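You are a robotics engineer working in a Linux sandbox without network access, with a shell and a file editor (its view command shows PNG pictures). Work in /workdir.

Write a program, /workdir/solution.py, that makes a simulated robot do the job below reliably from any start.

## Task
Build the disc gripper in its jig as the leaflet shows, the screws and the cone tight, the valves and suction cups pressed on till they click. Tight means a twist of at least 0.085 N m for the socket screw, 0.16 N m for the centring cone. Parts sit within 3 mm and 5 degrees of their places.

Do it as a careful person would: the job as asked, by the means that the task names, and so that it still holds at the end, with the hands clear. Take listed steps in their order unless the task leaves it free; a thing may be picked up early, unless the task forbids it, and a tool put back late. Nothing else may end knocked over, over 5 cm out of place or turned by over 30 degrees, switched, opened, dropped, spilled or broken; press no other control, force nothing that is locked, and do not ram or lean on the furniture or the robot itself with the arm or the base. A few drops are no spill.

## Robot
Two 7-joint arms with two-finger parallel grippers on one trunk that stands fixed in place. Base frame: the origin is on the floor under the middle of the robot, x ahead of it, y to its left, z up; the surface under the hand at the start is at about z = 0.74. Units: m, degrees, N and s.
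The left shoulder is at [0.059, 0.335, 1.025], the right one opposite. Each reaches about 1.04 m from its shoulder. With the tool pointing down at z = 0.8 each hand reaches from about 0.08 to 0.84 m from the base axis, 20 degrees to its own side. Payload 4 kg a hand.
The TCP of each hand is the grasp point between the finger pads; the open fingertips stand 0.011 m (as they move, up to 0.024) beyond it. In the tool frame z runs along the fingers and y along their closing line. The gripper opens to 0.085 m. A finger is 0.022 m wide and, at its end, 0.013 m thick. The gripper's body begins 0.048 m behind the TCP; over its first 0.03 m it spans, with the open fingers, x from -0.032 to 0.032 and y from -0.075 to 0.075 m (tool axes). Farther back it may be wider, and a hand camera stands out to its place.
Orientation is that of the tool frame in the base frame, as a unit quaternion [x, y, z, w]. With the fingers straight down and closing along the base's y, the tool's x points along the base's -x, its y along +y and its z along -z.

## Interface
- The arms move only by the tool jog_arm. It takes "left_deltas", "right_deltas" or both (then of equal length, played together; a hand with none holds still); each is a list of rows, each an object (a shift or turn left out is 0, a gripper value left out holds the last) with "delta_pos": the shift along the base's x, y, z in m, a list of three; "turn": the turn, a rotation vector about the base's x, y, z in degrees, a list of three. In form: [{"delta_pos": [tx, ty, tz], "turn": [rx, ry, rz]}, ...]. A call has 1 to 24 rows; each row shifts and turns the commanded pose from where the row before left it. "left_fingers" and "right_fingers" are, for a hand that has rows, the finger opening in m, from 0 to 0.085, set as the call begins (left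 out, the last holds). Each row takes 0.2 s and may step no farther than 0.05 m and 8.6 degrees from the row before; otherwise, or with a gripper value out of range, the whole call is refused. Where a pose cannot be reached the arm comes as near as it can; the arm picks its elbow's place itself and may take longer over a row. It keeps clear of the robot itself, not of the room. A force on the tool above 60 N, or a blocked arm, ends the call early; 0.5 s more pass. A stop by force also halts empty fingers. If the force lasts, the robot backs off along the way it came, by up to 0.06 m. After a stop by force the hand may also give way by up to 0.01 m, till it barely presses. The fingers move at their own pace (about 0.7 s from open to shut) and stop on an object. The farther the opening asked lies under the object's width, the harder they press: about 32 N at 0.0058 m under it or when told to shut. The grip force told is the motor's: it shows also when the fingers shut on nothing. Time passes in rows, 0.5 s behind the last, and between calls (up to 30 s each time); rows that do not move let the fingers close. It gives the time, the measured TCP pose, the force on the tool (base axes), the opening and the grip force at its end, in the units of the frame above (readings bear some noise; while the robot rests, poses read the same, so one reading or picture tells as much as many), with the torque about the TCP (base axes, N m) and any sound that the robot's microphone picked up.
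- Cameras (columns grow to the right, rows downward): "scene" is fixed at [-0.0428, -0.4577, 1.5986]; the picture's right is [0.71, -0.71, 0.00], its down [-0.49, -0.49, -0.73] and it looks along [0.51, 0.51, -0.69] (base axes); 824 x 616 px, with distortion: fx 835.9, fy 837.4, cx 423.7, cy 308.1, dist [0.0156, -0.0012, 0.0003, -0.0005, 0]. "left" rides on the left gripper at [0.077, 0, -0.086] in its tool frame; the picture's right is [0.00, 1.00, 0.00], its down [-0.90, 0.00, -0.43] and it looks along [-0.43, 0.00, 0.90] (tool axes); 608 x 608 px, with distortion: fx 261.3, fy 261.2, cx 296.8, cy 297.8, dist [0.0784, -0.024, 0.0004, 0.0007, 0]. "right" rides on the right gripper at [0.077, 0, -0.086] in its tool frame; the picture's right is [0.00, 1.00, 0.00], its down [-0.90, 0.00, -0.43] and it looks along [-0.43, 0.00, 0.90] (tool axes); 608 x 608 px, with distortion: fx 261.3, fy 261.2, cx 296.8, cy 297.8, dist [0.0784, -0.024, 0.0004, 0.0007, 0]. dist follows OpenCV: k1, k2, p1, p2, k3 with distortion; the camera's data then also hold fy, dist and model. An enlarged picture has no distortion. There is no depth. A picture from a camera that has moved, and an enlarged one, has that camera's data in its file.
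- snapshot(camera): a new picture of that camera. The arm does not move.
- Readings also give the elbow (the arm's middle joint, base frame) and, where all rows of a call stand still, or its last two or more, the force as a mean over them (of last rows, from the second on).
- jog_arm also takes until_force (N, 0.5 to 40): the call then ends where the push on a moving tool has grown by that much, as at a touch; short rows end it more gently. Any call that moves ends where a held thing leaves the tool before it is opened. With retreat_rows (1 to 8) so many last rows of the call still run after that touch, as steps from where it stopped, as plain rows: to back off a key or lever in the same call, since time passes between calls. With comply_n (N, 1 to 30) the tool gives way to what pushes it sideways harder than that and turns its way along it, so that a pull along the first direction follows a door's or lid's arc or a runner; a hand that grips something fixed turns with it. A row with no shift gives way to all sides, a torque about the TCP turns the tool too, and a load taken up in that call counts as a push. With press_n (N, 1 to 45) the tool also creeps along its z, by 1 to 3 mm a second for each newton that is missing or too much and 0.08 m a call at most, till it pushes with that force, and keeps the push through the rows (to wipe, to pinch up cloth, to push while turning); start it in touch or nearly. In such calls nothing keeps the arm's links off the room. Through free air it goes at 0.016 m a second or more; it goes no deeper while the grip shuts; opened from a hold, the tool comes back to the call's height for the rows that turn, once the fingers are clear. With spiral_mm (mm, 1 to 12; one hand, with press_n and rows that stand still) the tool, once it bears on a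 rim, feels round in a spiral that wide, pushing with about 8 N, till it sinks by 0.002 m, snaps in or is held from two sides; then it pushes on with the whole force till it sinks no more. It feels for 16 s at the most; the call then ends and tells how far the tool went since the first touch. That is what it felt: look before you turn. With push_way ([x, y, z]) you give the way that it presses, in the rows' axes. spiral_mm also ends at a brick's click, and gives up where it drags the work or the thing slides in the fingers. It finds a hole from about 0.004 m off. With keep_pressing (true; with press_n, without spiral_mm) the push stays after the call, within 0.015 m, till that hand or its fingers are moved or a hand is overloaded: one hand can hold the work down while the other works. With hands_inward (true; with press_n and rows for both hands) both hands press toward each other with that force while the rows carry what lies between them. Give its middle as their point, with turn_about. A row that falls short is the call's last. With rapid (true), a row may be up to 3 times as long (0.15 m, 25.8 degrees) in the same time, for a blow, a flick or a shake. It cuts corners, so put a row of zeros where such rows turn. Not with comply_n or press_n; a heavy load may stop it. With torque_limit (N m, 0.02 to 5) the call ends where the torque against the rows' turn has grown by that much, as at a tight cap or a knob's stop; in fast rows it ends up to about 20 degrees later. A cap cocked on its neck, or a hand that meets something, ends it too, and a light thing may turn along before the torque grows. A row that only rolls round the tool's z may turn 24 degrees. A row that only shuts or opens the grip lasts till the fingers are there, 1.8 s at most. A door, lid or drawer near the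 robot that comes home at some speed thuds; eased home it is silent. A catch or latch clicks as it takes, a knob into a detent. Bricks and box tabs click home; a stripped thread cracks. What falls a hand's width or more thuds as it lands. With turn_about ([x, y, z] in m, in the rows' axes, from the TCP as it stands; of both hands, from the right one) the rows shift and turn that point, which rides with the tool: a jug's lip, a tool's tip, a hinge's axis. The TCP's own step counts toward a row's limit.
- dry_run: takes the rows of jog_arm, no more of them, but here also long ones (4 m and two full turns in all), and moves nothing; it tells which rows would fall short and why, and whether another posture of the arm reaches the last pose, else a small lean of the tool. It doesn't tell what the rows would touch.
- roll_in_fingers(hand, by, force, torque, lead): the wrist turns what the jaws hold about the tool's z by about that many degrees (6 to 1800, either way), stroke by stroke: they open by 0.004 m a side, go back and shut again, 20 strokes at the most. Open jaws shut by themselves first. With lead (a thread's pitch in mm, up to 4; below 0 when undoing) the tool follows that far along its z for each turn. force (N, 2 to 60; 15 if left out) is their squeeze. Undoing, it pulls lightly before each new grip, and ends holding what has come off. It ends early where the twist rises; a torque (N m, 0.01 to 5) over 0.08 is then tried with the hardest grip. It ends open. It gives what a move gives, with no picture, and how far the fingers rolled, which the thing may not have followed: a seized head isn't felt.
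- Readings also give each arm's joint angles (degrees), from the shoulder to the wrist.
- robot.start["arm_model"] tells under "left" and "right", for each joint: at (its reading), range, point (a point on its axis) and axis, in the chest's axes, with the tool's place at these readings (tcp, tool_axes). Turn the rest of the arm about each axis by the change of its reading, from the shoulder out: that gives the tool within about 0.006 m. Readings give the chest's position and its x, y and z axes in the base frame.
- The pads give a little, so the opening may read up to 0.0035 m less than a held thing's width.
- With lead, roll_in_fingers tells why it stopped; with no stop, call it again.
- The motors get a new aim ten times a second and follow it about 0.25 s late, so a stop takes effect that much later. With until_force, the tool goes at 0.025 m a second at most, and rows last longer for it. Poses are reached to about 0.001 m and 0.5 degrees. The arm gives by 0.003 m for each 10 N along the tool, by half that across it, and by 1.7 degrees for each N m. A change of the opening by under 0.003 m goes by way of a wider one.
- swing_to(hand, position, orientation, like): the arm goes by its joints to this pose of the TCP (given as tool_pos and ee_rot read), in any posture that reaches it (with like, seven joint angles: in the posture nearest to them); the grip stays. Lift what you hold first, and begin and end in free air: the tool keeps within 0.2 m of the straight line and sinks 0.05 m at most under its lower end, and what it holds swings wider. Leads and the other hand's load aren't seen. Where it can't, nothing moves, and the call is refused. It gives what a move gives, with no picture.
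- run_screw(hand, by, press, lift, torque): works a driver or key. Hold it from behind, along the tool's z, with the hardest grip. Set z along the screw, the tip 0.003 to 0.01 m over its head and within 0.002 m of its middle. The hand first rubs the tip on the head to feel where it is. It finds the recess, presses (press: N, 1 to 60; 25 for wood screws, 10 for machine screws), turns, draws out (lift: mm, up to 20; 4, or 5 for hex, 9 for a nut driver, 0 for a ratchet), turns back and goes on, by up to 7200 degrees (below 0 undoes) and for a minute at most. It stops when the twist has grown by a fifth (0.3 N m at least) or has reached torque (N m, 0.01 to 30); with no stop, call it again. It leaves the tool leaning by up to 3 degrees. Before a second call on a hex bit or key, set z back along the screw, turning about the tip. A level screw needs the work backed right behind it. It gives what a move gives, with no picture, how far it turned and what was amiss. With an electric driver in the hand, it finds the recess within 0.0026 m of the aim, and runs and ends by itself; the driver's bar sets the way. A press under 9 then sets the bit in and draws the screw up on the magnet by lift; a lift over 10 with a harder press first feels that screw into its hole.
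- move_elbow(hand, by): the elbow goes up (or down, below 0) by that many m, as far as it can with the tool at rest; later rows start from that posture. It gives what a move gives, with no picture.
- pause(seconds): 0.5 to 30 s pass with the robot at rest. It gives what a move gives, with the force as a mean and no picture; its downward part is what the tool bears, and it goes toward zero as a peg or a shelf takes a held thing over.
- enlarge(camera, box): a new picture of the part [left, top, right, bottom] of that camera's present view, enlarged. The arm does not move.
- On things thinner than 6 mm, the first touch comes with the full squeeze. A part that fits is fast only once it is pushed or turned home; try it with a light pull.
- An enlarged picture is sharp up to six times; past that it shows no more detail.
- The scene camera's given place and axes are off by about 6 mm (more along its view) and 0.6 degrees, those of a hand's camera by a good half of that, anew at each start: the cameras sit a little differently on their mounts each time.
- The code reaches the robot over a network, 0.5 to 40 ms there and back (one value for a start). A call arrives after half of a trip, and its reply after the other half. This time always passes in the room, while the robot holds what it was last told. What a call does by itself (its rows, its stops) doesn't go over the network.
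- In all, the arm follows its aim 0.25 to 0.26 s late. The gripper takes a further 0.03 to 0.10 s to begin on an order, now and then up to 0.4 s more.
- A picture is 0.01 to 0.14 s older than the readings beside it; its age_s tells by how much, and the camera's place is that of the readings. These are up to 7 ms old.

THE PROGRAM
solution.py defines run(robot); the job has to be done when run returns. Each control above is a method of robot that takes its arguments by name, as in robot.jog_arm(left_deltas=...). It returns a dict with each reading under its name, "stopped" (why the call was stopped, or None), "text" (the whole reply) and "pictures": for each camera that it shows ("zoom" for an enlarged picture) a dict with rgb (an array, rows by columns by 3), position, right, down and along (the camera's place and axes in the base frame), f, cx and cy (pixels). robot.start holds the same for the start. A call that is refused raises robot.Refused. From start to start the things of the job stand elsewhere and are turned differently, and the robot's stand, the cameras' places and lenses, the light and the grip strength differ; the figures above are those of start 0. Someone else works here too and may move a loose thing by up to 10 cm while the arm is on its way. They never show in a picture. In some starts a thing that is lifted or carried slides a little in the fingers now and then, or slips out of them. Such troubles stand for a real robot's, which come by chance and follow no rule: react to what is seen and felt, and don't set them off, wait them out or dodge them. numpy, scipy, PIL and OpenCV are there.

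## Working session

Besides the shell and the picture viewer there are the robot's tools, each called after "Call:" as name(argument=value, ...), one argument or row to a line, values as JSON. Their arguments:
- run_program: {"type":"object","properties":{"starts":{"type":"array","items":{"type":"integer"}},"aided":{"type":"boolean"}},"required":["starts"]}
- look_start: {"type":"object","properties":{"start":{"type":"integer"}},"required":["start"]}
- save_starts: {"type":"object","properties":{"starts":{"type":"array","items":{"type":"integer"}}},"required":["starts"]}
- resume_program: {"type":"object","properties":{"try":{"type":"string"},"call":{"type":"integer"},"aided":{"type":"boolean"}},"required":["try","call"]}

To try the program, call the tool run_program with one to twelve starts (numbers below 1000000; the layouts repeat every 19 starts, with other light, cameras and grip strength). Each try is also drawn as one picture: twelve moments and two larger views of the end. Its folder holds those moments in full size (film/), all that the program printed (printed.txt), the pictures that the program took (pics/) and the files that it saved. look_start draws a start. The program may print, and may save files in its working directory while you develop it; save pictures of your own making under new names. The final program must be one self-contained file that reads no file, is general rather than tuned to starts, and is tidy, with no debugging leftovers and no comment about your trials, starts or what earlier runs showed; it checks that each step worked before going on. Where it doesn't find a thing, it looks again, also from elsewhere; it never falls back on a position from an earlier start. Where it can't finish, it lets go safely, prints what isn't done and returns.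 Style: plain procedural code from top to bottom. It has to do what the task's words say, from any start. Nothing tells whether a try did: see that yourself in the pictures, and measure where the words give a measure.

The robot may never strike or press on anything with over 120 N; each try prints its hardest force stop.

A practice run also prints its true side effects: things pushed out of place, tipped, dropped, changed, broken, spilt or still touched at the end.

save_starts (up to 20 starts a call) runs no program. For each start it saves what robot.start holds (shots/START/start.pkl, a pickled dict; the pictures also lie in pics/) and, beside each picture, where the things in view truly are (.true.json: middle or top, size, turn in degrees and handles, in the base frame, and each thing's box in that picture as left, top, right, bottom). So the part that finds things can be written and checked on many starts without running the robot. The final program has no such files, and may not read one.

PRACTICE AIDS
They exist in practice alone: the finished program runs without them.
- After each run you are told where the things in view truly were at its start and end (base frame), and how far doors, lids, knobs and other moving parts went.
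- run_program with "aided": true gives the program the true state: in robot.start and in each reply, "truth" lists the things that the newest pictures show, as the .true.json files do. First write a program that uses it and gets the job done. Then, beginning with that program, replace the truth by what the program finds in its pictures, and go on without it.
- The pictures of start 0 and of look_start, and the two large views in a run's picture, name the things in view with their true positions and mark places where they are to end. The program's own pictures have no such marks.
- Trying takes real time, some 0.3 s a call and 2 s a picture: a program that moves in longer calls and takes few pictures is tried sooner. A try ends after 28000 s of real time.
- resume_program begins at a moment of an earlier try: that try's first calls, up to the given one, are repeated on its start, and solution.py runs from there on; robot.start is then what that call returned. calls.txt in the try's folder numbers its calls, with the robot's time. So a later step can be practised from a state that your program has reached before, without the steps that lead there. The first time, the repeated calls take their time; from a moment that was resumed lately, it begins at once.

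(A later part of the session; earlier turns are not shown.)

```bash
cd /workdir && cat p_head.py p_parts.py p_arm.py; cat x_drop.py mk.sh
```

```text
"""Builds the disc gripper in its jig with two arms and their hand cameras.

Lengths are in metres and angles in degrees, except in the part drawings, which are in millimetres.
A pose is a 4 x 4 matrix in the base frame.
"""
from dataclasses import dataclass
from itertools import product
from types import SimpleNamespace

import cv2
import numpy as np
from scipy import ndimage
from scipy.optimize import least_squares
from scipy.spatial.transform import Rotation

MM = 0.001
UP = np.array([0.0, 0.0, 1.0])


# ---------------------------------------------------------------- poses

def pose_of(position=(0, 0, 0), turn=None):
    pose = np.eye(4)
    pose[:3, 3] = position
    if turn is not None:
        pose[:3, :3] = turn
    return pose


def rotation(vector):
    return Rotation.from_rotvec(np.asarray(vector, float), degrees=True).as_matrix()


def rotation_vector(turn):
    return Rotation.from_matrix(turn).as_rotvec(degrees=True)


def upright(position, yaw=0.0):
    return pose_of(position, rotation([0, 0, yaw]))


def shifted(pose, shift):
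    return pose_of(pose[:3, 3] + shift, pose[:3, :3])


def at_height(pose, z):
    return shifted(pose, UP * (z - pose[2, 3]))


def nudged(pose, change):
    """The pose shifted by change[:3] and turned about its own origin by change[3:]."""
    return pose_of(pose[:3, 3] + change[:3], rotation(change[3:]) @ pose[:3, :3])


def difference(pose, origin):
    return np.r_[pose[:3, 3] - origin[:3, 3], rotation_vector(pose[:3, :3] @ origin[:3, :3].T)]


def transform(pose, points):
    return np.asarray(points, float) @ pose[:3, :3].T + pose[:3, 3]


def inverse(pose):
    return pose_of(-pose[:3, :3].T @ pose[:3, 3], pose[:3, :3].T)


def unit(vectors):
    return vectors / (np.linalg.norm(vectors, axis=-1, keepdims=True) + 1e-12)


def wrap(angle, period=360.0):
    return (angle + period / 2) % period - period / 2


def yaw_of(pose):
    return np.degrees(np.arctan2(-pose[0, 1], pose[1, 1]))


def lean_of(pose):
    return np.degrees(np.arccos(np.clip(pose[2, 2], -1, 1)))


def levelled(pose, limit=2.0):
    return upright(pose[:3, 3], yaw_of(pose)) if lean_of(pose) < limit else pose



JIG = [pocket(oblong(25.1, 37.1), 41), prism(oblong(56.2, 68.3), 26, 41, "top"),
       prism(oblong(78.3, 98.2), 0, 26, "top"), prism(oblong(23.3, 145.9), 0, 7.2, "top"),
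       hole(4.4, 10.1, (0, 62)), hole(4.4, 10.1, (0, -62))]
RACK = [lathe([(11.9, 33), (11.9, 60.3)], rings=[1]), hole(4.7, 60.3), prism(oblong(40, 159, (0, 44.5)), 0, 33, "top"),
        prism(oblong(23.2, 202, (0, 44.5)), 0, 6, "top"), hole(4.6, 9, (0, -46.8)), hole(4.6, 9, (0, 135.8)),
        hole(3.25, 33, (0, 64.5)), hole(3.25, 33, (0, 104.5))]
HANDLE = rounded_box((16, 69.4, 20.4), (0, 0, 107), 5.5)
KEY = [HANDLE, prism(oblong(15, 68), 98, 116, ""), lathe([(2.6, 0.6), (2.6, 97)], rings=[0])]
TIP_CORNERS = np.c_[spokes(2.85, -90, 6)[:4], np.full(4, -0.15)]
KEY_TIP = [strokes(*zip(TIP_CORNERS, TIP_CORNERS[1:]), pieces=16), strokes(*zip(TIP_CORNERS, TIP_CORNERS - [0, 0, 6]))]
BLOCK = ([lathe([(28.05, 17.8), (28.05, 38)]), prism(oblong(36, 24), 0, 16, "")]
         + [peg(3, 38, 50.4, at, 1.07) for at in spokes(19.05, 90, 2)]
         + [hole(2.93, 38, at) for at in spokes(19.05, 0, 2)])
PLATE_OUTLINE = [rotation([0, 0, 45 + 90 * quarter])[:2, :2] @ corner for quarter in range(4)
                 for corner in [(24.05, -24.05), (32, -11.05), (74, -11.05), (81.8, -7.8), (85, 0), (81.8, 7.8),
                                (74, 11.05), (32, 11.05)]]
NIPPLES, POSTS = spokes(45, 45), spokes(74, 45)
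PLATE = ([prism(PLATE_OUTLINE, 0, 8, "top"), peg(3.45, 8, 21.8, (0, 0), 0.5)] + [hole(3.27, 8, at) for at in spokes(19)]
         + [peg(2.93, 8, 17.5, at, 0.7) for at in NIPPLES] + [peg(3.95, 8, 38.4, at) for at in POSTS])
SCREW = [lathe([(2.5, 0), (3.05, 0.7), (3.05, 15.86), (4.88, 15.86), (4.88, 21.5), (4.63, 21.9)], rings=[0, 3, 5]),
         hole(3.28, 21.9)]
SCREW_HEAD = [lathe([(4.88, 15.86), (4.88, 21.5), (4.63, 21.9)], rings=[1, 2]), hole(3.28, 21.9)]
HEXAGON = [strokes(*zip(*(np.c_[spokes(2.95, first, 6), np.full(6, 21.4)] for first in (0, 60))), pieces=4)]
CONE = [lathe([(11, 0), (11, 17.8), (18.78, 17.8), (18.78, 30), (18.16, 31.1), (5.47, 48.55)], rings=[2, 4, 5]),
        hole(10.2, 0), hole(5.1, 0)]
VALVE = [lathe([(7, 1), (7, 10.85), (7.53, 11.15), (7.53, 23.2), (6.76, 24.4)], rings=[0, 2, 4])]
SPRING = [lathe([(6.6, 1.5), (6.6, 21.35)]), hole(5.12, 21.65)]
CUP = [lathe([(8, 0), (8, 9.5), (12.53, 12.5), (8.3, 16.3), (13, 21.95), (12.7, 22.4), (5.2, 16.25)], rings=[0, 2, 4]),
       hole(4.2, 16.55), hole(4.1, 0)]


def kind_of(name, drawing, tint, count, repeat=0, match=0.6, rests=(0,), slants=(), **lengths):
    """What the program knows of one kind of thing.

    repeat: the turn after which it looks the same (0 if round).
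    match: the share of its edges that a picture must show for it to count as seen.
    rests: the tilts of its axis in which it can be left on the bench. slants: others in which it may be found.
    bare: how much of its foot lacks the tint.
    width: across the grip. band: the stretch of its axis with that width. hold: the TCP's height over its foot.
    gap: how high over its seat it is lined up. back: how far the hand steps back there to see past it.
    entry: if it bears higher than this over its seat, it has missed the opening.
    """
    lengths = {name: np.multiply(length, MM) for name, length in {"back": 0, "bare": 0, **lengths}.items()}
    points = np.unique(np.vstack([np.zeros(3), *slices_of(drawing, 12)]).round(2), axis=0) * MM
    return SimpleNamespace(name=name, drawing=drawing, points=points, tint=tint, count=count, repeat=repeat,
                           match=match, rests=rests, slants=slants, **lengths)


KINDS = {kind.name: kind for kind in [
    kind_of("jig", JIG, "grey", 1, 180, 0.5, radius=75, height=40),
    kind_of("rack", RACK, "grey", 1, 360, 0.5, radius=60, height=60),
    kind_of("key", KEY, "orange", 1, 360, 0.3, (0, 87, 180), (55, 72, 103, 120, 150), radius=36, height=117, bare=97,
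            width=16, band=(99, 115), hold=101, gap=55, entry=20),
    kind_of("block", BLOCK, "blue", 1, 180, 0.6, (0, 90), (50, 62, 140, 156), radius=28, height=50,
            width=56, band=(18, 38), hold=41, gap=24, back=35, entry=8),
    kind_of("plate", PLATE, "grey", 1, 90, 0.5, (0,), (10, 20, 30), radius=85, height=38,
            width=68, hold=18.5, gap=20, back=40, entry=6),
    kind_of("screw", SCREW, "black", 2, 0, 0.35, (0, 83, 180), radius=5, height=22,
            width=10, band=(16, 22), hold=35.5, gap=18, back=50, entry=4.5),
    kind_of("cone", CONE, "grey", 1, 0, 0.5, (0, 90), (126,), radius=19, height=48,
            width=37, band=(18, 30), hold=36, gap=22, back=50, entry=9),
    kind_of("valve", VALVE, "red", 4, 0, 0.5, (0, 90, 180), radius=7.5, height=24, bare=11,
            width=14.8, band=(11, 24), hold=29, gap=17, back=55, entry=6),
    kind_of("spring", SPRING, "grey", 4, 0, 0.33, (0, 90), radius=7, height=22,
            width=13.7, band=(3, 21), hold=28, gap=37, back=50, entry=24),
    kind_of("cup", CUP, "orange", 4, 0, 0.5, (0, 90, 180), radius=13, height=22,
            width=25, band=(12, 22), hold=29, gap=18, back=50, entry=6)]}
RACK_TOP = 0.033
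KEY_HOME = upright([0, 0, 0.025])
IN_RACK = [("key", KEY_HOME), ("screw", upright([0, 0.0645, 0.024])), ("screw", upright([0, 0.1045, 0.024]))]


# ---------------------------------------------------------------- moving the arms

TABLE = 0.74
DOWN = rotation([0, 180, 0])
CAMERA_MOUNT = pose_of([0.0766, 0, -0.0866], rotation([0, -25.5, 0]) @ rotation([0, 0, 90]))
LENS = np.array([[261.3, 0, 296.8], [0, 261.2, 297.8], [0, 0, 1]])
DISTORTION = np.array([0.0784, -0.024, 0.0004, 0.0007, 0])
WRIST_TO_TCP = 0.3095
UPPER_ARM, FOREARM = 0.421, 0.314
ARM_LENGTH = 0.724
HOVER = 0.045
LEANS = (0, 12, -12, 24, -24)
STEEP_LEANS = (0, 15, -15, 35, -35, 45, 55)
LEAST_ROOM = 0.0007
GIVE = 0.00055
KEY_LENGTH = 0.107
RECESS = 0.0043
LEAD = 0.001
SCREW_TORQUE = 0.16
CONE_TORQUE = 0.25


class Trouble(Exception):
    """A step did not go as planned, and may be tried again."""


class Refusal(Trouble):
    """The robot has refused a call, and nothing has moved."""


class GiveUp(Exception):
    """The job cannot be finished."""


def forget(job, part):
    """Strikes the part off the list of known things, so that it is looked for again."""
    job.things.remove(part)
    job.last_seen = middle_of(part)


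def lost(job, part, what):
    forget(job, part)
    return Trouble(f"the {part.kind.name} {what}")


def tool_pose(position, yaw, lean=(0, 0, 0)):
    return pose_of(position, rotation(lean) @ rotation([0, 0, yaw]) @ DOWN)


def tool_lean(pose):
    return unit(np.cross(-UP, pose[:3, 2])) * (180 - lean_of(pose))


def wrist_of(pose):
    return pose[:3, 3] - WRIST_TO_TCP * pose[:3, 2]


def bearing(hand, position):
    return np.degrees(np.arctan2(position[1] - hand.shoulder[1], position[0] - hand.shoulder[0]))


def wrist_roll(hand, pose):
    """How far the tool is turned from the middle of the wrist's travel."""
    yaw = yaw_of(pose_of(turn=rotation(-tool_lean(pose)) @ pose[:3, :3]))
    return wrap(yaw - bearing(hand, wrist_of(pose)) - 160 * hand.sign)


def tool_yaw(hand, pose):
    """The tool's yaw, counted on through the wrist's travel."""
    return wrist_roll(hand, pose) + bearing(hand, wrist_of(pose)) + 160 * hand.sign


def stretch(hand, pose):
    return np.linalg.norm(wrist_of(pose) - hand.shoulder)


def wrist_bend(hand, pose):
    """The angle between forearm and fingers, with the elbow up."""
    length, line = stretch(hand, pose), unit(wrist_of(pose) - hand.shoulder)
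    along = (FOREARM ** 2 + length ** 2 - UPPER_ARM ** 2) / (2 * length * FOREARM)
    forearm = line * along - unit(UP - line[2] * line) * np.sqrt(1 - along ** 2)
    return np.degrees(np.arccos(forearm @ pose[:3, 2]))


def read_pose(reply, side):
    return pose_of(reply[side + "_tool_pos"], Rotation.from_quat(reply[side + "_ee_rot"]).as_matrix())


def new_hand(reply, side):
    """pose: where the hand was sent. readings: how many readings that belief rests on. missed: poses it fell short of."""
    sign = 1 if side == "left" else -1
    return SimpleNamespace(side=side, sign=sign, shoulder=np.array([0.06, 0.33 * sign, 1.025]), mount=CAMERA_MOUNT,
                           pose=read_pose(reply, side), readings=0, missed=[],
                           opening=reply[side + "_opening"], part=None, grip=None, width=0)


def blend_in(hand, reading):
    """Weighs a noisy reading against where the hand was sent."""
    change = difference(reading, hand.pose)
    far_off = np.linalg.norm(change[:3]) > 4.5 * MM or np.linalg.norm(change[3:]) > 1.5
    hand.readings = 1 if far_off else hand.readings + 1
    hand.pose = nudged(hand.pose, change / np.repeat([hand.readings, min(hand.readings, 2)], 3))


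def command(job, hand, control, moves=True, /, **arguments):
    """Runs one of the robot's controls and takes in the hand's readings."""
    try:
        reply = job.reply = getattr(job.robot, control)(**arguments)
    except job.robot.Refused as refusal:
        hand.pose, hand.readings = read_pose(job.reply, hand.side), 0
        raise Refusal(f"the robot refused a move: {refusal}")
    reading = read_pose(reply, hand.side)
    if "until_force" in arguments and "row's line" in reply["text"]:
        hand.pose, hand.readings = at_height(hand.pose, reading[2, 3]), 1
    elif reply["stopped"] or control != "jog_arm" or "press_n" in arguments or "out of reach" in reply["text"]:
        hand.pose, hand.readings = reading, 0
    elif moves and np.linalg.norm(reply[hand.side + "_force"]) < 3:
        blend_in(hand, reading)
    hand.opening = reply[hand.side + "_opening"]
    job.clicked |= "snap" in reply["text"]
    if hand.part and (hand.opening < hand.width - 0.005 or "left the tool" in reply["text"]):
        part, hand.part = hand.part, None
        part.pose = hand.pose @ hand.grip
        raise lost(job, part, "has slipped from the fingers")
    return reply


def poses_between(hand, start, end, shares):
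    yaws = tool_yaw(hand, start), tool_yaw(hand, end)
    if np.linalg.norm(difference(end, start)[3:]) < 20 and abs(wrist_roll(hand, start)) > 170:
        yaws = yaws[0], yaws[0] + wrap(yaws[1] - yaws[0])
    return [tool_pose((1 - s) * start[:3, 3] + s * end[:3, 3], (1 - s) * yaws[0] + s * yaws[1],
                      (1 - s) * tool_lean(start) + s * tool_lean(end)) for s in shares]


def rows_through(hand, corners, step):
    """Rows that lead through the poses, easing in and out of each leg, rounded as the robot rounds them."""
    poses = [hand.pose]
    for end in corners:
        sketch = poses_between(hand, poses[-1], end, np.linspace(0, 1, 5))
        legs = np.array([difference(b, a) for a, b in zip(sketch, sketch[1:])])
        size = 4 * max(np.linalg.norm(legs[:, :3], axis=1).max() / step, np.linalg.norm(legs[:, 3:], axis=1).max() / 8)
        count = int(np.ceil(size))
        paces = np.r_[0.5, np.ones(count - 1), 0.5] if count > 2 else np.ones(count)
        poses += poses_between(hand, poses[-1], end, np.cumsum(paces) / max(paces.sum(), 1))
    rows, reached = [], hand.pose
    for pose in poses[1:]:
        change = difference(pose, reached)
        rows.append(np.r_[change[:3].round(4), change[3:].round(1)])
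        reached = nudged(reached, rows[-1])
    return rows


def move(job, hand, *corners, step=0.035, fingers=None, rest=1, **options):
    """Moves through the poses in straight lines. Tells whether a touch that it felt for has stopped it."""
    changes = rows_through(hand, corners, step) + [np.zeros(6)] * rest
    if fingers is not None:
        options[hand.side + "_fingers"] = float(fingers)
    for first in range(0, len(changes), 24):
        batch = changes[first:first + 24]
        for change in batch:
            hand.pose = nudged(hand.pose, change)
        options[hand.side + "_deltas"] = [{"delta_pos": c[:3].tolist(), "turn": c[3:].tolist()} for c in batch]
        if command(job, hand, "jog_arm", np.any(batch), **options)["stopped"]:
            if not options.keys() & {"until_force", "press_n", "torque_limit"}:
                raise Trouble(f"the {hand.side} arm was stopped: {job.reply['stopped']}")
            return True
        if "out of reach" in job.reply["text"]:
            break
    return False


def set_fingers(job, hand, opening):
    move(job, hand, fingers=opening, rest=5)
    return hand.opening


# ---------------------------------------------------------------- looking with a hand's camera

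def enlarged(job, hand, box):
    """What a picture shows is measured from the hand's pose, so later readings may hardly change that pose."""
    hand.readings = max(hand.readings, 20)
    picture = job.robot.enlarge(camera=hand.side, box=[int(round(v)) for v in box])["pictures"]["zoom"]
    return {"rgb": np.asarray(picture["rgb"]), "f": picture["f"], "centre": np.array([picture["cx"], picture["cy"]]),
            "pose": hand.pose @ hand.mount}


def view_of(job, hand, point, radius):
    """An enlarged picture of what lies within the radius of the point."""
    local = transform(inverse(hand.pose @ hand.mount), point)
    pixel = cv2.projectPoints(local[None], np.zeros(3), np.zeros(3), LENS, DISTORTION)[0].ravel()
    half = np.clip(LENS[0, 0] * radius / local[2], 50, 300)
    u, v = np.clip(pixel, half, 608 - half)
    return enlarged(job, hand, (u - half, v - half, u + half, v + half))


def pad_edges(opening):
    """The sharp edges of both finger pads, in the tool frame (mm)."""
    ends = []
    for side in (-1, 1):
        face, joint, back = (side * (opening / 2 + depth) for depth in (0.08, 1.66, 6.72))
        ends += [((11, y, -12.7), (11, y, 18)) for y in (face, joint, back)]
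        ends += [((11, face, -13.7), (11, back, -13.7)), ((10, face, -13.7), (-10, face, -13.7)),
                 ((-11, face, -13.7), (-11, joint + side, -13.7)), ((-11, face, -12.7), (-11, face, 18)),
                 ((10, face + side / 2, 21.96), (10, back - side / 2, 21.96))]
    return [strokes(*ends)]


def calibrate(job, hand):
    """Finds how the camera really sits on the hand, from a picture of the hand's own pads."""
    set_fingers(job, hand, 0.03)
    view = view_of(job, hand, transform(hand.pose, [0, 0, 0.003]), 0.029)
    view["pose"] = CAMERA_MOUNT
    pads = pad_edges(30.26)
    depths = [pose_of(CAMERA_MOUNT[:3, 2] * depth * MM) for depth in range(-12, 13)]
    seen, share = refine(view, pads, search(view, pads, depths, 0.009, level=False), [0.003] * 3 + [0.5] * 3)
    if share > 0.8:
        hand.mount = pose_of(turn=rotation([0, -0.12, 0])) @ inverse(seen) @ CAMERA_MOUNT
    return share > 0.8

ORDER=None
DROP=[0]; RNG=[None]
@wrapped
def _command(inner,job,hand,control,moves=True,/,**a):
    k=hand.side+'_deltas'
    if DROP[0] and hand.part and control=='jog_arm' and np.any([r['delta_pos'] for r in a[k]]):
        DROP[0]-=1
        if not DROP[0]:
            n=int(RNG[0].integers(1,max(2,len(a[k])-1))); rows=a[k]; fk=hand.side+'_fingers'
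            r=job.robot.jog_arm(**{k:rows[:n]}); note('DROP',hand.part.kind.name,r[hand.side+'_tool_pos'])
            job.robot.jog_arm(**{k:rows[n:] or rows[-1:],fk:min(.085,hand.width+.012)})
            return inner(job,hand,control,moves,**{k:[{}]*5,fk:0.0})
    return inner(job,hand,control,moves,**a)
def dropping(job,name,support,seats):
    job.seats = [Thing(KINDS[name], support.pose @ seat, support.pose[2, 3] + max(seat[2, 3], 0.008)) for seat in seats]
    if name=='key': job.seats=[]
    hand=fetch(job,name,[support.pose@s for s in seats],(0,) if name in('key','cone') else LEANS)
    DROP[0]=1
    if name=='key':
        plate=named(job,'plate')[0]; travel(job,hand,key_at(hand,plate.pose[:3,3]+UP*.045,yaw_for(hand,plate.pose[:3,3],120)))
    else: line_up(job,hand,support,seats)
def once(job,*a):
    if not job.mishaps: dropping(job,*a)
    elif a[0]=='key': return_key(job)
def drops(job):
    RNG[0]=np.random.default_rng(int(abs(job.robot.start['left_tool_pos'][0])*1e4)); plate=named(job,'plate')[0]; up=lambda P,h:[upright(np.r_[p,h]*MM) for p in P]
    W=dict(key=(named(job,'rack')[0],[KEY_HOME]),screw=(plate,up(spokes(19),-1.7)),cone=(plate,up([(0,0)],8)),valve=(plate,up(NIPPLES,8)),spring=(plate,up(POSTS,8)),cup=(plate,up(POSTS,30)))
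    for name in ORDER or W:
        note('TEST',name)
        try: insist(job,once,name,*W[name]); note('RESULT',name,'ok')
        except GiveUp as e:
            note('RESULT',name,'FAIL',e); print('FAIL',name,e); stand_down(job)
            for n in missing(job): KINDS[n].count-=1
            for t in job.things:
                if is_loose(t) and stands_badly(job,t): t.mounted=True
STEPS[4:]=[('drops',drops)]
#!/bin/bash
# mk.sh [extra files] : dev build ; mk.sh final : final build
F="p_head.py p_draw.py p_parts.py p_fit.py p_arm.py p_plan.py p_scan.py p_job.py"
if [ "$1" = final ]; then cat $F > solution.py; else cat $F d_log.py "$@" > solution.py; fi
if [ "$1" = final ]; then python3 lint.py f; else python3 lint.py; fi
```

```bash
cd /workdir && cat p_scan.py
```

```text
# ---------------------------------------------------------------- seeing a thing from close by

@dataclass(eq=False)
class Thing:
    """level: the height of what it lies on. doubtful: it needs a closer look before a hand takes it."""
    kind: SimpleNamespace
    pose: np.ndarray
    level: float = TABLE
    mounted: bool = False
    racked: bool = False
    doubtful: bool = False


def named(job, name):
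    return [thing for thing in job.things if thing.kind.name == name]


def missing(job):
    return [name for name, kind in KINDS.items() if len(named(job, name)) < kind.count]


def is_loose(thing):
    return not (thing.mounted or thing.racked)


def is_standing(thing):
    return lean_of(thing.pose) < 2


def middle_of(thing):
    return transform(thing.pose, [0, 0, thing.kind.height - min(thing.kind.height / 2, 0.015)])


def neighbours(job, thing, gap):
    """The loose things within the gap of this one, nearest first."""
    def distance(other):
        return np.linalg.norm((middle_of(other) - middle_of(thing))[:2]) - other.kind.radius - thing.kind.radius

    return sorted((other for other in job.things if other is not thing and is_loose(other) and distance(other) < gap),
                  key=distance)


def resting(kind, place, turn):
    """The pose in which a thing that is turned like this lies over the place and touches its level."""
    middle = turn @ [0, 0, kind.height - min(kind.height / 2, 0.015)]
    return pose_of(place - np.r_[middle[:2], (kind.points @ turn[2]).min()], turn)


def shapes_round(job, thing):
    """What may hide parts of the thing: the fingers and its neighbours."""
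    for hand in job.hands:
        if hand.part:
            hand.part.pose = hand.pose @ hand.grip
    near = [(other.kind.drawing, other.pose) for other in job.things if other is not thing
            and np.linalg.norm(other.pose[:2, 3] - thing.pose[:2, 3]) < thing.kind.radius + other.kind.radius + 0.09]
    return near + [(hand_shapes(hand.opening), hand.pose) for hand in job.hands
                   if np.linalg.norm(hand.pose[:3, 3] - thing.pose[:3, 3]) < 0.22]


def measure(job, hand, thing, strict=False):
    """Looks at a thing whose pose is nearly known and corrects its pose. Tells whether it was seen."""
    kind = thing.kind
    view = view_of(job, hand, middle_of(thing), np.hypot(kind.radius, min(kind.height, 0.05) / 3) + 0.009)
    others = shapes_round(job, thing)
    has_yaw = kind.repeat or abs(lean_of(thing.pose) - 90) < 60
    turns = range(-4, 5, 2) if has_yaw else [0]
    guesses = [nudged(thing.pose, np.array([0, 0, z, 0, 0, yaw])) for yaw in turns for z in (-1.2 * MM, 1.2 * MM)]
    pose = search(view, kind.drawing, guesses, 0.006, others)
    pose, share = refine(view, kind.drawing, pose, [0.002, 0.002, 0.002, 0.2, 0.2, 2 if has_yaw else 0.01], others)
    if kind.radius < 0.015 or kind.name in ("key", "jig"):
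        sight = middle_of(thing) - view["pose"][:3, 3]
        pose = shifted(pose, sight * (thing.pose[2, 3] - pose[2, 3]) / sight[2])
    seen = share >= kind.match + 0.2 * strict
    if seen:
        thing.pose = pose
    return seen


def turns_at_rest(kind):
    """The ways in which a thing may be turned when it has fallen."""
    if kind.name == "key":
        return [rotation([0, 0, heading]) @ rotation([0, tilt, 0])
                for tilt in kind.rests[1:] + kind.slants for heading in range(0, 360, 6)]
    return [rotation([0, 0, heading]) @ rotation([0, tilt, 0]) @ rotation([0, 0, spin - heading * (tilt < 45)])
            for tilt in kind.rests + kind.slants
            for heading in range(0, 360, 360 if tilt % 180 == 0 else 45 if tilt < 45 else 15 if kind.repeat else 10)
            for spin in np.arange(0, kind.repeat or 1, max(6, 0.35 / kind.radius))]


def laid_on(view, kind, pixel, level, turn):
    """The pose of a thing that is turned like this, touches the level, and has its middle at the pixel."""
    height = middle_of(Thing(kind, resting(kind, UP * level, turn)))[2]
    return resting(kind, np.r_[ray_to_height(view, pixel, height)[:2], level], turn)


def settle(view, thing):
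    """A thing that seems to lie nearly as it would on a flat floor is taken to lie just so."""
    miss = min((rest - lean_of(thing.pose) for rest in thing.kind.rests), key=abs)
    if abs(miss) < 8 and thing.kind.name != "plate":
        turn = rotation(unit(np.cross(UP, thing.pose[:3, 2])) * miss) @ thing.pose[:3, :3]
        thing.pose = laid_on(view, thing.kind, project(view, middle_of(thing)), thing.level, turn)


def evidence_for(job, view, thing):
    """How each pixel speaks for or against the thing's tinted portion, and its bare one, being there."""
    mat, tints = tints_of(view["rgb"])
    tint = thing.kind.tint
    own = ndimage.binary_fill_holes(ndimage.binary_closing(tints[tint], np.ones((3, 3))))
    known, alike = np.zeros((2, *own.shape), bool)
    for drawing, pose in shapes_round(job, thing):
        covered = ndimage.binary_dilation(silhouette(view, slices_of(drawing, 2), pose))
        known |= covered
        if tint in ("grey", "black") or any(drawing is kind.drawing for kind in KINDS.values() if kind.tint == tint):
            alike |= covered
    return (np.select([own & ~alike, mat & ~own], [1, -1], 0).astype(np.float32),
            np.select([mat | own, ~known], [-1, 1], 0).astype(np.float32))


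def fit_anyhow(job, view, thing, levels):
    """Fits a thing that may lie in any way, on one of the levels, to the picture's colours and edges.

    Gives the thing as it seems to lie and the area (mm2) that speaks for it, which is 0 if the fit is poor.
    """
    kind = thing.kind
    per_mm = min(1.0, 0.03 / kind.radius)
    small = shrunk(view, int(len(view["rgb"]) * per_mm * np.linalg.norm(middle_of(thing) - view["pose"][:3, 3]) / view["f"] / MM))
    evidence, slices, others = evidence_for(job, small, thing), slices_of(kind.drawing, 1 / per_mm), shapes_round(job, thing)
    span = int(min(0.012 + 0.7 * kind.radius, 0.033) / MM * per_mm)
    padded = [np.pad(layer, span) for layer in evidence]
    guesses, pixel = [], project(small, middle_of(thing))
    for level, turn in product(levels, turns_at_rest(kind)):
        drawn = silhouette(small, slices, laid_on(small, kind, pixel, level, turn), kind.bare)
        votes = sum(cv2.matchTemplate(layer, np.float32(drawn == value), cv2.TM_CCORR)
                    for value, layer in zip((1, 2) if kind.bare else (1,), padded))
        slide = np.array(np.unravel_index(votes.argmax(), votes.shape))[::-1] - span
        guesses.append((votes.max(), level, laid_on(small, kind, pixel + slide, level, turn)))
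    fits = []
    spread = [0.003, 0.003, 0.12 * kind.radius, 4, 4, 5]
    for _, level, pose in sorted(guesses, key=lambda guess: -guess[0])[:16]:
        for picture in (small, small, view) if per_mm < 1 else (view,):
            pose, share = refine(picture, kind.drawing, pose, spread, others)
        drawn = silhouette(small, slices, pose, kind.bare)
        area = (evidence[0][drawn == 1].sum() + evidence[1][drawn == 2].sum()) / per_mm ** 2
        fringe = ndimage.binary_dilation(drawn, iterations=5) & ~ndimage.binary_dilation(drawn, iterations=2)
        good = (share > 0.7 * kind.match and area > 0.3 * np.count_nonzero(drawn) / per_mm ** 2
                and np.mean(evidence[0][fringe] > 0) < 0.4)
        fits.append((Thing(kind, pose, level), max(area, 0) * (0.4 + share) * good))
    found, area = max(fits, key=lambda fit: fit[1])
    settle(view, found)
    found.doubtful = kind.name == "screw" and abs(lean_of(found.pose) - 90) > 60
    return found, area


def size_in_view(kind):
    return max(kind.radius * 1.3, kind.height - 0.01) + 0.016


def look_over(job, hand, part):
    """Looks from close by how a part lies."""
    found, area = fit_anyhow(job, view_of(job, hand, middle_of(part), size_in_view(part.kind)), part, [part.level])
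    if not area:
        raise lost(job, part, "is not where it was")
    part.pose, part.doubtful = found.pose, found.doubtful


def measure_grip(job, hand):
    """Looks at the part in the hand and corrects how it sits there. Tells whether it still sits well.

    The picture tells little of a small part's distance, so such a part is taken to have slid along its own axis.
    """
    kind, before = hand.part.kind, hand.grip
    view = view_of(job, hand, transform(hand.pose @ hand.grip, [0, 0, kind.height / 2 - 0.002]),
                   np.hypot(kind.radius, kind.height / 3) + 0.01)
    view["pose"] = hand.mount
    others = [(hand_shapes(hand.opening - MM), np.eye(4))]
    guesses = [hand.grip @ pose_of(-UP * slide * MM) for slide in range(-2, 18, 2)]
    grip = search(view, kind.drawing, guesses, 0.003, others, level=False)
    grip, share = refine_from_round(view, kind.drawing, grip, 0.0006,
                                    [0.002, 0.002, 0.002, 1, 2, 3 if kind.repeat else 0.01], others)
    if kind.radius < 0.015:
        middle = transform(grip, [0, 0, kind.height / 2])
        sight, across = middle - hand.mount[:3, 3], np.cross(hand.grip[:3, 2], [0, 1, 0])
        grip = shifted(grip, sight * ((transform(hand.grip, [0, 0, kind.height / 2]) - middle) @ across) / (sight @ across))
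    if share >= kind.match:
        hand.grip = grip
    return share >= kind.match and np.linalg.norm(grip[:3, 3] - before[:3, 3]) < 0.006


def see_handle(job, hand):
    """Finds how the key hangs in the fingers, from the outline of its yellow handle. Tells whether it was seen."""
    view = view_of(job, hand, transform(hand.pose, [0.002, 0, 0.005]), 0.052)
    view["pose"] = hand.mount
    red, green, blue = np.moveaxis(cv2.GaussianBlur(view["rgb"].astype(np.float32), (0, 0), 1.5), -1, 0)
    ways, side = spokes(1.0, 0, 36).T, np.sign(hand.grip[0, 1])

    def grip_of(x, z, swivel):
        turn = rotation([0, swivel, 0]) @ np.array([[0, side, 0], [side, 0, 0], [0, 0, -1]])
        return pose_of([x * MM, 0, z * MM], turn) @ pose_of(-UP * KEY_LENGTH)

    def misfit(values, outline):
        drawn = project(view, transform(grip_of(*values), HANDLE["hull"] * MM))
        return np.r_[(drawn @ ways).max(0) - outline, values / [2, 30, 10]]

    for vivid in (0.125, 0.15, 0.18):
        yellow = (green - blue > vivid * (red + green + blue + 30)) & (green > 0.6 * red) & (green < red)
        labels, _ = ndimage.label(ndimage.binary_opening(yellow, iterations=3))
        pixels = np.argwhere((labels > 0) & (np.bincount(labels.ravel())[labels] > 2500))[:, ::-1]
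        if len(pixels):
            fit = least_squares(misfit, np.zeros(3), loss="soft_l1", args=[(pixels @ ways).max(0)])
            if np.median(np.abs(fit.fun)) < 2.5:
                hand.grip = grip_of(*fit.x)
                return True
    return False


# ---------------------------------------------------------------- finding the things on the bench

CELL = 2.5 * MM
BENCH = np.stack(np.meshgrid(np.arange(0.2, 1.0, CELL), np.arange(-0.75, 0.75, CELL), [TABLE], indexing="ij"), -1)[:, :, 0]


def grown(cells, margin):
    size = 2 * int(round(margin / CELL)) + 1
    return cv2.dilate(cells.astype(np.uint8), cv2.getStructuringElement(cv2.MORPH_ELLIPSE, (size, size))) > 0


def bench_map(view):
    """The view redrawn with one pixel for each cell of the bench, and the cells that it shows."""
    pixels, eye = project(view, BENCH).astype(np.float32), view["pose"][:3, 3]
    rgb = cv2.remap(cv2.GaussianBlur(view["rgb"], (0, 0), 1.2), pixels[..., 0], pixels[..., 1], cv2.INTER_LINEAR)
    return {"rgb": rgb, "f": (eye[2] - TABLE) / CELL, "centre": (eye - BENCH[0, 0])[1::-1] / CELL,
            "pose": pose_of(eye, [(0, 1, 0), (1, 0, 0), (0, 0, -1)]),
            "shown": in_picture(view, pixels) & (pixels[..., 1] < view["centre"][1] - 0.02 * view["f"])}


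def shadow_of(kind, pose, bench):
    """The cells of the bench that a thing hides from the camera."""
    return silhouette(bench, slices_of(kind.drawing, 2.5), pose) > 0


def blobs_of(cells):
    """The patches that are no smaller than the smallest part."""
    labels, _ = ndimage.label(ndimage.binary_opening(ndimage.binary_fill_holes(cells), np.ones((2, 2))))
    return [labels == label for label in np.flatnonzero(np.bincount(labels.ravel())[1:] >= 8) + 1]


def mat_outline(mat):
    """The cells within the outline of the large patches of mat."""
    labels, _ = ndimage.label(ndimage.binary_opening(mat, np.ones((5, 5))))
    cells = np.argwhere((labels > 0) & (np.bincount(labels.ravel())[labels] > 1000))
    inside = np.zeros(mat.shape, np.uint8)
    if len(cells):
        cv2.fillConvexPoly(inside, cv2.convexHull(cells[:, ::-1].astype(np.int32)), 1)
    return inside > 0


def fit_blob(view, bench, kind, blob):
    """Fits a standing thing of this kind to the patch. Gives the thing and by how much it passes as a match."""
    middle = BENCH[blob].mean(0)
    if not 0.45 < blob.sum() / shadow_of(kind, upright(middle), bench).sum() < 2.2:
        return None, 0
    guesses = []
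    for yaw in range(0, kind.repeat or 1, 6):
        if yaw % 12 == 0:
            offset = middle - BENCH[shadow_of(kind, upright(middle, yaw), bench)].mean(0)
        guesses.append(upright(middle + offset, yaw))
    pose = search(view, kind.drawing, guesses, 0.003 + 0.25 * kind.radius)
    pose, share = refine(view, kind.drawing, pose, [0.003, 0.003, 1e-5, 0.01, 0.01, 3 if kind.repeat else 0.01])
    shadow = shadow_of(kind, pose, bench)
    overlap = (shadow & blob).sum() / (shadow | blob).sum()
    return Thing(kind, pose, mounted=kind.name in ("jig", "rack")), min(share - 0.5 * kind.match, overlap - 0.45)


def levels_behind(job, eye, cells):
    """The heights on which a thing may lie that hides these cells of the bench from the eye."""
    rays = cells[::len(cells) // 9 + 1, None] + np.linspace(0, 0.3, 130)[:, None] * (eye - cells.mean(0))
    hidden = np.zeros(rays.shape[:2], bool)
    for thing in job.things:
        if thing.mounted and thing.kind.radius > 0.02:
            back = inverse(thing.pose)
            hidden |= hidden_by(thing.kind.drawing, transform(back, rays.reshape(-1, 3)) / MM,
                                transform(back, eye) / MM).reshape(hidden.shape)
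    hits = np.where(hidden, rays[..., 2], 0).max(1)[hidden.any(1)]
    return [TABLE] + ([np.percentile(hits, 50, method="lower") + 0.001] if len(hits) else [])


def inspect_blob(job, hand, kind, blob):
    """Looks closely whether the patch is a thing of this kind, lying in any way."""
    if not 0.15 < blob.sum() * CELL ** 2 / (2 * kind.radius * max(2 * kind.radius, min(kind.height, 0.05))) < 4:
        return None, 0
    place = BENCH[blob].mean(0)
    view = view_of(job, hand, place, size_in_view(kind))
    guess = Thing(kind, pose_of(place - middle_of(Thing(kind, np.eye(4)))))
    return fit_anyhow(job, view, guess, levels_behind(job, view["pose"][:3, 3], BENCH[blob]))


def in_rack(rack):
    return [Thing(KINDS[name], rack.pose @ home, TABLE + RACK_TOP, racked=True) for name, home in IN_RACK]


def take_stock(job, hand, closely):
    """Brings the list of things up to date with a view from above. Gives the middles of patches that it cuts."""
    view = enlarged(job, hand, (159, 13, 435, 289))
    bench = bench_map(view)
    mat, tints = tints_of(bench["rgb"], bench["shown"])
    known = {tint: np.zeros_like(mat) for tint in tints}

    def account_for(thing):
        shadow = grown(shadow_of(thing.kind, thing.pose, bench), 0.004)
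        for tint in {"grey", "black", thing.kind.tint, *(("red", "orange") if thing.kind.tint in ("red", "orange") else ())}:
            known[tint] |= shadow

    for thing in list(job.things):
        shadow = shadow_of(thing.kind, thing.pose, bench)
        if is_loose(thing) and (shadow & mat & ~tints["black"]).sum() > 0.7 * shadow.sum():
            job.things.remove(thing)
        else:
            account_for(thing)
    rim = grown(~bench["shown"], CELL)
    on_mat = ~grown(bench["shown"] & ~mat_outline(mat), 0.005)
    blobs = [(blob, tint) for tint, cells in tints.items() for blob in blobs_of(cells & ~known[tint])]
    cut = []
    for blob, tint in sorted(blobs, key=lambda pair: -pair[0].sum()):
        blob &= ~known[tint]
        if blob.sum() < 8 or on_mat[blob].mean() < 0.7:
            continue
        if (blob & rim).any():
            cut += [BENCH[blob].mean(0)] if closely or tint != "black" else []
            continue
        kinds = [kind for kind in KINDS.values() if kind.tint == tint and (kind.name in missing(job) or not closely)]
        fits = [inspect_blob(job, hand, kind, blob) if closely and kind.name not in ("jig", "rack")
                else fit_blob(view, bench, kind, blob) for kind in kinds if closely or kind.name not in ("screw", "key")]
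        found, margin = max(fits, key=lambda fit: fit[1], default=(None, 0))
        if margin > 0:
            for thing in [found] + (in_rack(found) if found.kind.name == "rack" else []):
                job.things.append(thing)
                account_for(thing)
            for thing in neighbours(job, found, 0.015) if closely else ():
                look_over(job, hand, thing)
                account_for(thing)
    job.ground |= mat | (known["grey"] & bench["shown"])
    return cut


def lookout(hand, spot):
    """The pose from which the hand's camera looks down on the spot, as steeply as its reach allows."""
    outward = unit(np.cross(UP, hand.shoulder - spot))
    for lean in range(0, 40, 2):
        pose = pose_of(spot, rotation(outward * lean)) @ tool_pose([-0.07, 0, 0.355], 180 * hand.sign)
        if stretch(hand, pose) < ARM_LENGTH - 0.03:
            break
    return pose


def scan(job, place, closely):
    spot = np.array([np.clip(place[0], 0.38, 0.78), np.clip(place[1], -0.6, 0.6), TABLE])
    hand = job.hands[0 if spot[1] >= 0 else 1]
    travel(job, hand, lookout(hand, spot))
    return take_stock(job, hand, closely)


def places_on_bench(xs, ys):
    """A grid of places, the left hand's first, in the order of a short path."""
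    return [(x, y) for row, y in enumerate(ys) for x in xs[::(-1) ** row]]


def look_round(job, places, closely=True):
    """Scans the places, and then what their views cut, till nothing is missing."""
    cut = []
    for place in places:
        if missing(job) or not closely:
            cut += scan(job, place, closely)
    while cut and missing(job):
        place = cut.pop(0)
        if not job.ground[tuple(np.round((place - BENCH[0, 0])[:2] / CELL).astype(int))]:
            scan(job, place, closely)
            cut = [other for other in cut if np.linalg.norm(other - place) > 0.06]


def look_in_places(job, guesses):
    """Looks whether a missing thing stands in one of the places that were made for it."""
    for thing in guesses:
        if thing.kind.name in missing(job) and not any(np.linalg.norm(other.pose[:3, 3] - thing.pose[:3, 3]) < 0.01
                                                       for other in named(job, thing.kind.name)):
            choice = plan(job, [thing], [thing.pose], LEANS)
            if choice:
                travel(job, choice.hand, backed_off(choice.grasp), open_width(choice.width))
                if measure(job, choice.hand, thing, strict=True):
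                    job.things.append(thing)


def look_again(job):
    """Searches for what is missing, first where it was last seen, then all over the bench; each time from elsewhere."""
    aside = spokes(min(0.025 * job.mishaps, 0.08), 137 * job.mishaps)[0]
    look_round(job, job.last_seen[:2] + aside + np.vstack([(0, 0), spokes(0.16, 0)]))
    look_in_places(job, job.seats + [thing for rack in named(job, "rack") for thing in in_rack(rack)])
    look_round(job, places_on_bench((0.4, 0.56, 0.76), (0.6, 0.37, 0.12, -0.12, -0.37, -0.6)))
    if missing(job):
        raise GiveUp("these are not found: " + ", ".join(missing(job)))


def far_wall(ground):
    """Points on whatever closes off the bench's far side, such as the leaflet, which leans away."""
    closed = ndimage.binary_opening(~ground & (BENCH[..., 0] > 0.55), np.ones((16, 3)))
    starts = np.where(closed, BENCH[..., 0], 2).min(0) + 2 * ~(ground & (BENCH[..., 0] < 0.6)).any(0)
    starts = ndimage.minimum_filter1d(ndimage.median_filter(starts, 41), 13)
    feet = [(x, y) for x, y in zip(starts[::5], BENCH[0, ::5, 1]) if x < 0.87 and abs(y) < 0.6]
    return np.array([(x + 0.3 * z, y, TABLE + z) for x, y in feet for z in np.arange(0, 0.28, 0.015)]).reshape(-1, 3)


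def survey(job):
    look_round(job, places_on_bench((0.42, 0.7), (0.5, 0.25, 0.0, -0.25, -0.5)), closely=False)
    look_again(job)
    job.wall = far_wall(job.ground)
```

```bash
cd /workdir && cat lib.py | head -80; cat d_log.py; cat dr.py; cat rep.py
```

```text
import pickle,sys,time,glob
from PIL import Image
for f in "p_head.py p_draw.py p_parts.py p_fit.py p_arm.py p_plan.py p_scan.py p_job.py".split(): exec(open(f).read())
exec(open('dv.py').read().split("exec(open(f).read())\n")[1])
def vw(e): return dict(e['view'],rgb=cv2.imdecode(e['jpg'],1))
def job_at(L,i):
    e=L[i]; g=[x for x in L if x['tag']=='ground'][0]
    hs=[SimpleNamespace(side=s,sign=n,shoulder=np.array([.06,.33*n,1.025]),mount=CAMERA_MOUNT,pose=p,opening=o,part=None,grip=None,width=0,missed=[]) for (s,n),(p,o) in zip((('left',1),('right',-1)),e['hands'])]
    j=SimpleNamespace(things=[Thing(KINDS[n],p,mounted=m) for n,p,m in e['things']],hands=hs,wall=g['wall'],ground=np.unpackbits(g['ground']).reshape(BENCH.shape[:2])>0,mishaps=0,dice=np.random.default_rng(0))
    return j


import pickle, time, traceback
np.set_printoptions(precision=2, suppress=True, linewidth=200)
LOG=[]; TR=open('trace.txt','w'); NC=[0]; LAST={}; FITS=[]
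def note(*a): print(*a,file=TR,flush=True)
STATE=None
def keep(tag,view,**k):
    ok,j=cv2.imencode('.jpg',view['rgb'],[1,95])
    LOG.append(dict(tag=tag,jpg=j,view={a:view[a] for a in('f','centre','pose')},**k)); return len(LOG)-1
def mm6(d): return np.round(np.array(d)*[1e3,1e3,1e3,1,1,1],1)
def wrapped(f):
    inner=globals()[f.__name__[1:]]; globals()[f.__name__[1:]]=lambda *a,**k:f(inner,*a,**k)
@wrapped
def _command(inner,job,hand,control,moves=True,/,**a):
    try: return inner(job,hand,control,moves,**a)
    finally:
        r=job.reply; h=hand.side; NC[0]+=1
        ex=[l for l in r['text'].split('\n') if not l.startswith(('left_','right_','chest','t:','left joints','right joints'))]
        ex=[l.replace('the force on the tool changed by as much as was asked; the commanded pose now lies on the row\'s line, as far along as the tool got','TOUCH') for l in ex]
        op={k:(round(v,4) if isinstance(v,float) else v) for k,v in a.items() if 'deltas' not in k and k not in('hand','push_way','press','lift','by','lead')}
        note(f"#{NC[0]} {r['t']} {h[0]} {control[:4]}",op or '',np.round((tip_of(hand) if hand.part and hand.part.kind.name=='key' else hand.pose[:3,3])*1000,1),f"y{tool_yaw(hand,hand.pose):.0f}",'e',np.round((np.array(r[h+'_tool_pos'])-hand.pose[:3,3])*1e3,1),'F',r[h+'_force'],'T',r[h+'_wrist_torque'],'J',np.round(r[h+'_joint angles']).astype(int).tolist(),'E',r[h+'_elbow'][2],'o',r[h+'_opening'],r[h+'_grasp_force'],ex or '')
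@wrapped
def _enlarged(inner,*a): NC[0]+=1; LAST['view']=inner(*a); LAST['first']=LAST.get('first') or LAST['view']; return LAST['view']
@wrapped
def _see_handle(inner,job,hand):
    r=inner(job,hand); note('  handle',keep('handle',LAST['view'],pose=hand.grip,kind='key'),hand.grip[:3,3]*1e3,'' if r else 'UNSEEN'); return r
@wrapped
def _refine(inner,view,drawing,pose,*a,**k):
    r=inner(view,drawing,pose,*a,**k); FITS.append(r); del FITS[:-20]; LAST.update(view=view,pose=r[0],share=r[1],others=a[1] if len(a)>1 else ()); return r
@wrapped
def _measure(inner,job,hand,thing,*a,**k):
    p=thing.pose; r=inner(job,hand,thing,*a,**k); n=thing.kind.name
    note('  measure',n,keep('m '+n,LAST['view'],pose=LAST['pose'],kind=n,guess=p,hand=hand.pose,opening=hand.opening,things=[(t.kind.name,t.pose) for t in job.things if t is not thing]),mm6(difference(LAST['pose'],p)),(thing.pose[:3,3]*1e3).round(1),round(LAST['share'],2),'' if r else 'UNSEEN'); return r
@wrapped
def _measure_grip(inner,job,hand,*a,**k):
    p=hand.grip; FITS.clear(); r=inner(job,hand,*a,**k); n=hand.part.kind.name
    LAST['pose'],LAST['share']=max(FITS,key=lambda f:f[1])
    note('  grip',n,keep('g '+n,LAST['view'],pose=LAST['pose'],kind=n,guess=p,opening=hand.opening),mm6(difference(hand.grip,p)),(LAST['pose'][:3,3]*1e3).round(1),round(LAST['share'],2),'' if r else 'UNSEEN'); return r
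@wrapped
def _see_tip(inner,hand,view,reach):
    FITS.clear()
    try: return inner(hand,view,reach)
    finally:
        p,s=max(FITS,key=lambda f:f[1]); note('  tip',keep('tip',view,pose=p,kind='key'),hand.grip[:3,3]*1e3,round(s,2))
@wrapped
def _aim_key(inner,job,hand,screw):
    p=screw.pose
    try: return inner(job,hand,screw)
    finally: note('  head',keep('head',LAST['view'],pose=screw.pose,kind='key'),mm6(difference(screw.pose,p)),(head_of(screw)*1e3).round(1),round(max(f[1] for f in FITS[-9:]),2))
@wrapped
def _take_stock(inner,job,hand,closely):
    b=list(job.things); t0=time.process_time(); LAST['first']=None; r=inner(job,hand,closely); f=lambda ts:[(t.kind.name,*(t.pose[:3,3]*1e3).round().astype(int).tolist(),round(lean_of(t.pose))) for t in ts]
    note('  scan',keep('scan',LAST['first'],things=[(t.kind.name,t.pose,t.mounted) for t in b],hand=hand.pose,opening=hand.opening),round(time.process_time()-t0,1),'+',f([t for t in job.things if t not in b]),'-',f([t for t in b if t not in job.things]),'cut',len(r)); return r
@wrapped
def _fit_anyhow(inner,job,view,thing,levels):
    t0=time.process_time(); r=inner(job,view,thing,levels); p=r[0].pose; n=thing.kind.name
    note('  anyhow',n,keep('a '+n,view,pose=p,kind=n,guess=thing.pose,levels=levels,hands=[(h.pose,h.opening) for h in job.hands],things=[(t.kind.name,t.pose,t.mounted) for t in job.things if t is not thing]),(middle_of(r[0])*1e3).round(1),'tilt',round(lean_of(p)),'head',round(np.degrees(np.arctan2(p[1,2],p[0,2]))),'lv',round(r[0].level,3),'area',round(r[1]),round(time.process_time()-t0,1)); return r
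@wrapped
def _best_hold(inner,job,part):
    t0=time.process_time(); r=inner(job,part); note('=h',part.kind.name,round(lean_of(part.pose)),r and (r.hand.side,round(float(r.room)*1e3,1),round(float(np.degrees(np.arcsin(r.grasp[2,0])))),'left',round(r.left),'w',round(r.width*1e3,1)),round(time.process_time()-t0,1)); return r
@wrapped
def _far_wall(inner,g):
    r=inner(g); LOG.append(dict(tag='ground',ground=np.packbits(g),wall=r)); return r
@wrapped
def _plan(inner,job,parts,*a):
    t0=time.process_time(); r=inner(job,parts,*a); note('==',parts[0].kind.name,r and (r.hand.side,round(float(r.room)*1e3,1),round(float(r.room)*1e3,1),round(180-lean_of(r.grasp))),round(time.process_time()-t0,1)); return r
@wrapped
def _line_up(inner,*a):
    r=inner(*a); LAST['rel']=r[1]; return r
def depth(hand): note('  depth',mm6(difference(hand.pose,LAST['rel'])))
@wrapped
def _lower(inner,job,hand,rel):
    try: inner(job,hand,rel)
    finally: depth(hand)
@wrapped
def _press_home(inner,job,hand):
    try: inner(job,hand)
    finally: depth(hand)
Trouble.__init__=lambda s,m:(Exception.__init__(s,m),note('!! TROUBLE',m))[0]
@wrapped
def _calibrate(inner,job,h): r=inner(job,h); note('  calib',r,round(LAST['share'],2),mm6(difference(h.mount,CAMERA_MOUNT))); return r
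_run=run
def run(robot):
    try: _run(robot)
    finally: pickle.dump(LOG,open('log.pkl','wb'))

CK={}
def checkpoint(job,name):
    ix=lambda t:None if t is None else job.things.index(t)
    CK[name]=pickle.dumps(dict(NC=NC[0],wall=job.wall,ground=job.ground,things=[(t.kind.name,t.pose,t.level,t.mounted,t.racked,t.doubtful) for t in job.things],hands=[{**vars(h),'part':ix(h.part)} for h in job.hands])); note('CHECKPOINT',name,NC[0]); pickle.dump(CK,open('ck.pkl','wb'))
def restore(job):
    import base64,zlib
    d=pickle.loads(zlib.decompress(base64.b64decode(STATE))); NC[0]=d['NC']; job.wall,job.ground=d['wall'],d['ground']; job.things=[Thing(KINDS[a[0]],*a[1:]) for a in d['things']]
    job.hands=[SimpleNamespace(**{**h,'part':None if h['part'] is None else job.things[h['part']]}) for h in d['hands']]
@wrapped
def _tighten(inner,job,*a):
    if 'key' not in CK: checkpoint(job,'key')
    return inner(job,*a)
@wrapped
def _fill(inner,job,name,*a):
    checkpoint(job,name); return inner(job,name,*a)
# dr.py RUNprefix : compact story of drop tests
import sys,re,glob
for r in sum([sorted(glob.glob(f'runs/{a}*')) for a in sys.argv[1:]],[]):
    T=open(r+'/trace.txt').read().split('\n'); o=''; t=0; on=False
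    for l in T:
        w=l.split()
        if l.startswith('#'):
            t=float(w[1]); c=w[0]
            if on and ' swin ' in l: o+=f' SWING{c}'
            if on and 'out of reach' in l: o+=f' OOR{c}'
            m=re.search(r"heard: ([^']*)",l)
            if on and m: o+=f' ({m.group(1)})'
        elif w[:1]==['TEST']: on=True; t0=t; o+=f'\n {w[1]}:'
        elif not on:
            if 'TROUBLE' in l: o+=' !!'+l[11:]
        elif w[:1]==['DROP']: o+=' drop@'+','.join(str(round(float(x)*1e3)) for x in re.findall(r'-?\d+\.?\d*',l))
        elif w[:1]==['RESULT']: o+=f' => {" ".join(w[2:])} {t-t0:.0f}s'
        elif w[:1]==['anyhow']:
            n=re.findall(r'-?\d+\.?\d*',l); f=[round(float(x)) for x in n]
            o+=f' <{w[1]}{f[0]} {f[1]},{f[2]},{f[3]} t{f[4]}'+(' NONE' if not f[7] else '')+'>'
        elif w[:1]==['=h']: o+=' h:'+(w[1] if 'None' in l else '')+('None' if 'None' in l else w[3][2]+w[5]+'>'+w[7][:-1])
        elif 'TROUBLE' in l and not (o.split()[-1].startswith('drop@') or o.endswith(')')): o+=f' !!{c} '+l[11:60]
        elif 'UNSEEN' in l: o+=f' UNSEEN:{w[1]}{w[2]}'
    o=re.sub(r'( h:\S+)\1+',r'\1*',o)
    print(r[5:],o)
# rep.py RUN... : anomalies of whole runs
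import sys,re,glob
nums=lambda s:[float(x) for x in re.findall(r'-?\d+\.?\d*(?:e-?\d+)?',s)]
for r in sum([sorted(glob.glob(f'runs/{a}*')) for a in sys.argv[1:]],[]):
    try: T=open(r+'/trace.txt').read().split('\n')
    except: continue
    o=[]; t=0; cur=''; strokes=miss=0; low={}; scans=0
    for i,l in enumerate(T):
        w=l.split()
        if l.startswith('#'):
            t=w[1]; c=w[0]
            if 'spiral' in l: o.append('spiral')
            if 'torque_limit' in l and 'torque_limit' not in T[i-1]: strokes+=1
            if ' swin ' in l: o.append(f'SWING{c}')
            m=re.search(r"heard: ([^']*)",l)
            if m and m.group(1)!='snap': o.append(f'HEARD({m.group(1)}){c}')
            if 'out of reach' in l: o.append(f'OOR{c}')
            m=re.search(r"press_n': (\d+)",l)
            if m and int(m.group(1))>20: o.append('p'+m.group(1))
        elif l.startswith('=='):
            n=nums(l); s=f"|{w[1]}" if w[1]!=cur else '|'; cur=w[1]
            o.append(s+(f"({w[2][2]},room {n[0]},{n[1]},lean {n[2]:.0f})" if len(n)>3 and (min(n[:2])<2 or n[2]) else ' None' if len(n)<3 else ''))
        elif w[:1] in(['measure'],['grip']):
            n=nums(l); k=w[0][0]+w[1]; low[k]=min(low.get(k,9),n[-1])
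            if 'UNSEEN' in l or max(map(abs,n[1:4]))>(3 if w[0]=='measure' else 1.8) or w[0]=='grip' and max(map(abs,n[4:7]))>4: o.append(f"{k}:{n[0]:.0f}{n[1:7] if w[0]=='grip' else n[1:4]}{n[-1]}{' UNSEEN' if 'UNSEEN' in l else ''}".replace(' ','').replace('UNSEEN',' UNSEEN'))
        elif w[:1]==['head']: miss+=1; low['head']=min(low.get('head',9),nums(l)[-1])
        elif w[:1]==['tip']: low['tip']=min(low.get('tip',9),nums(l)[-1]); tipz=nums(l)[3]
        elif w[:1]==['handle'] and ('UNSEEN' in l or abs(nums(l)[3]-101)>4): o.append(l.strip().replace(' ','_'))
        elif w[:1]==['scan']: scans+=1
        elif w[:1]==['calib'] and 'False' in l: o.append(l)
        elif w[:1]==['anyhow'] or l.startswith('=h'): o.append('<'+' '.join(w).replace('anyhow ','').replace('[ ','[')+'>')
        elif 'TROUBLE' in l: o.append(f'\n  !!{c} {t} {l[11:]}')
    print(r[5:],f't={t} scans {scans} strokes {strokes}/{miss}',' '.join(o)); print('   low:',*[f'{k}={v}' for k,v in low.items() if v<.66])
```

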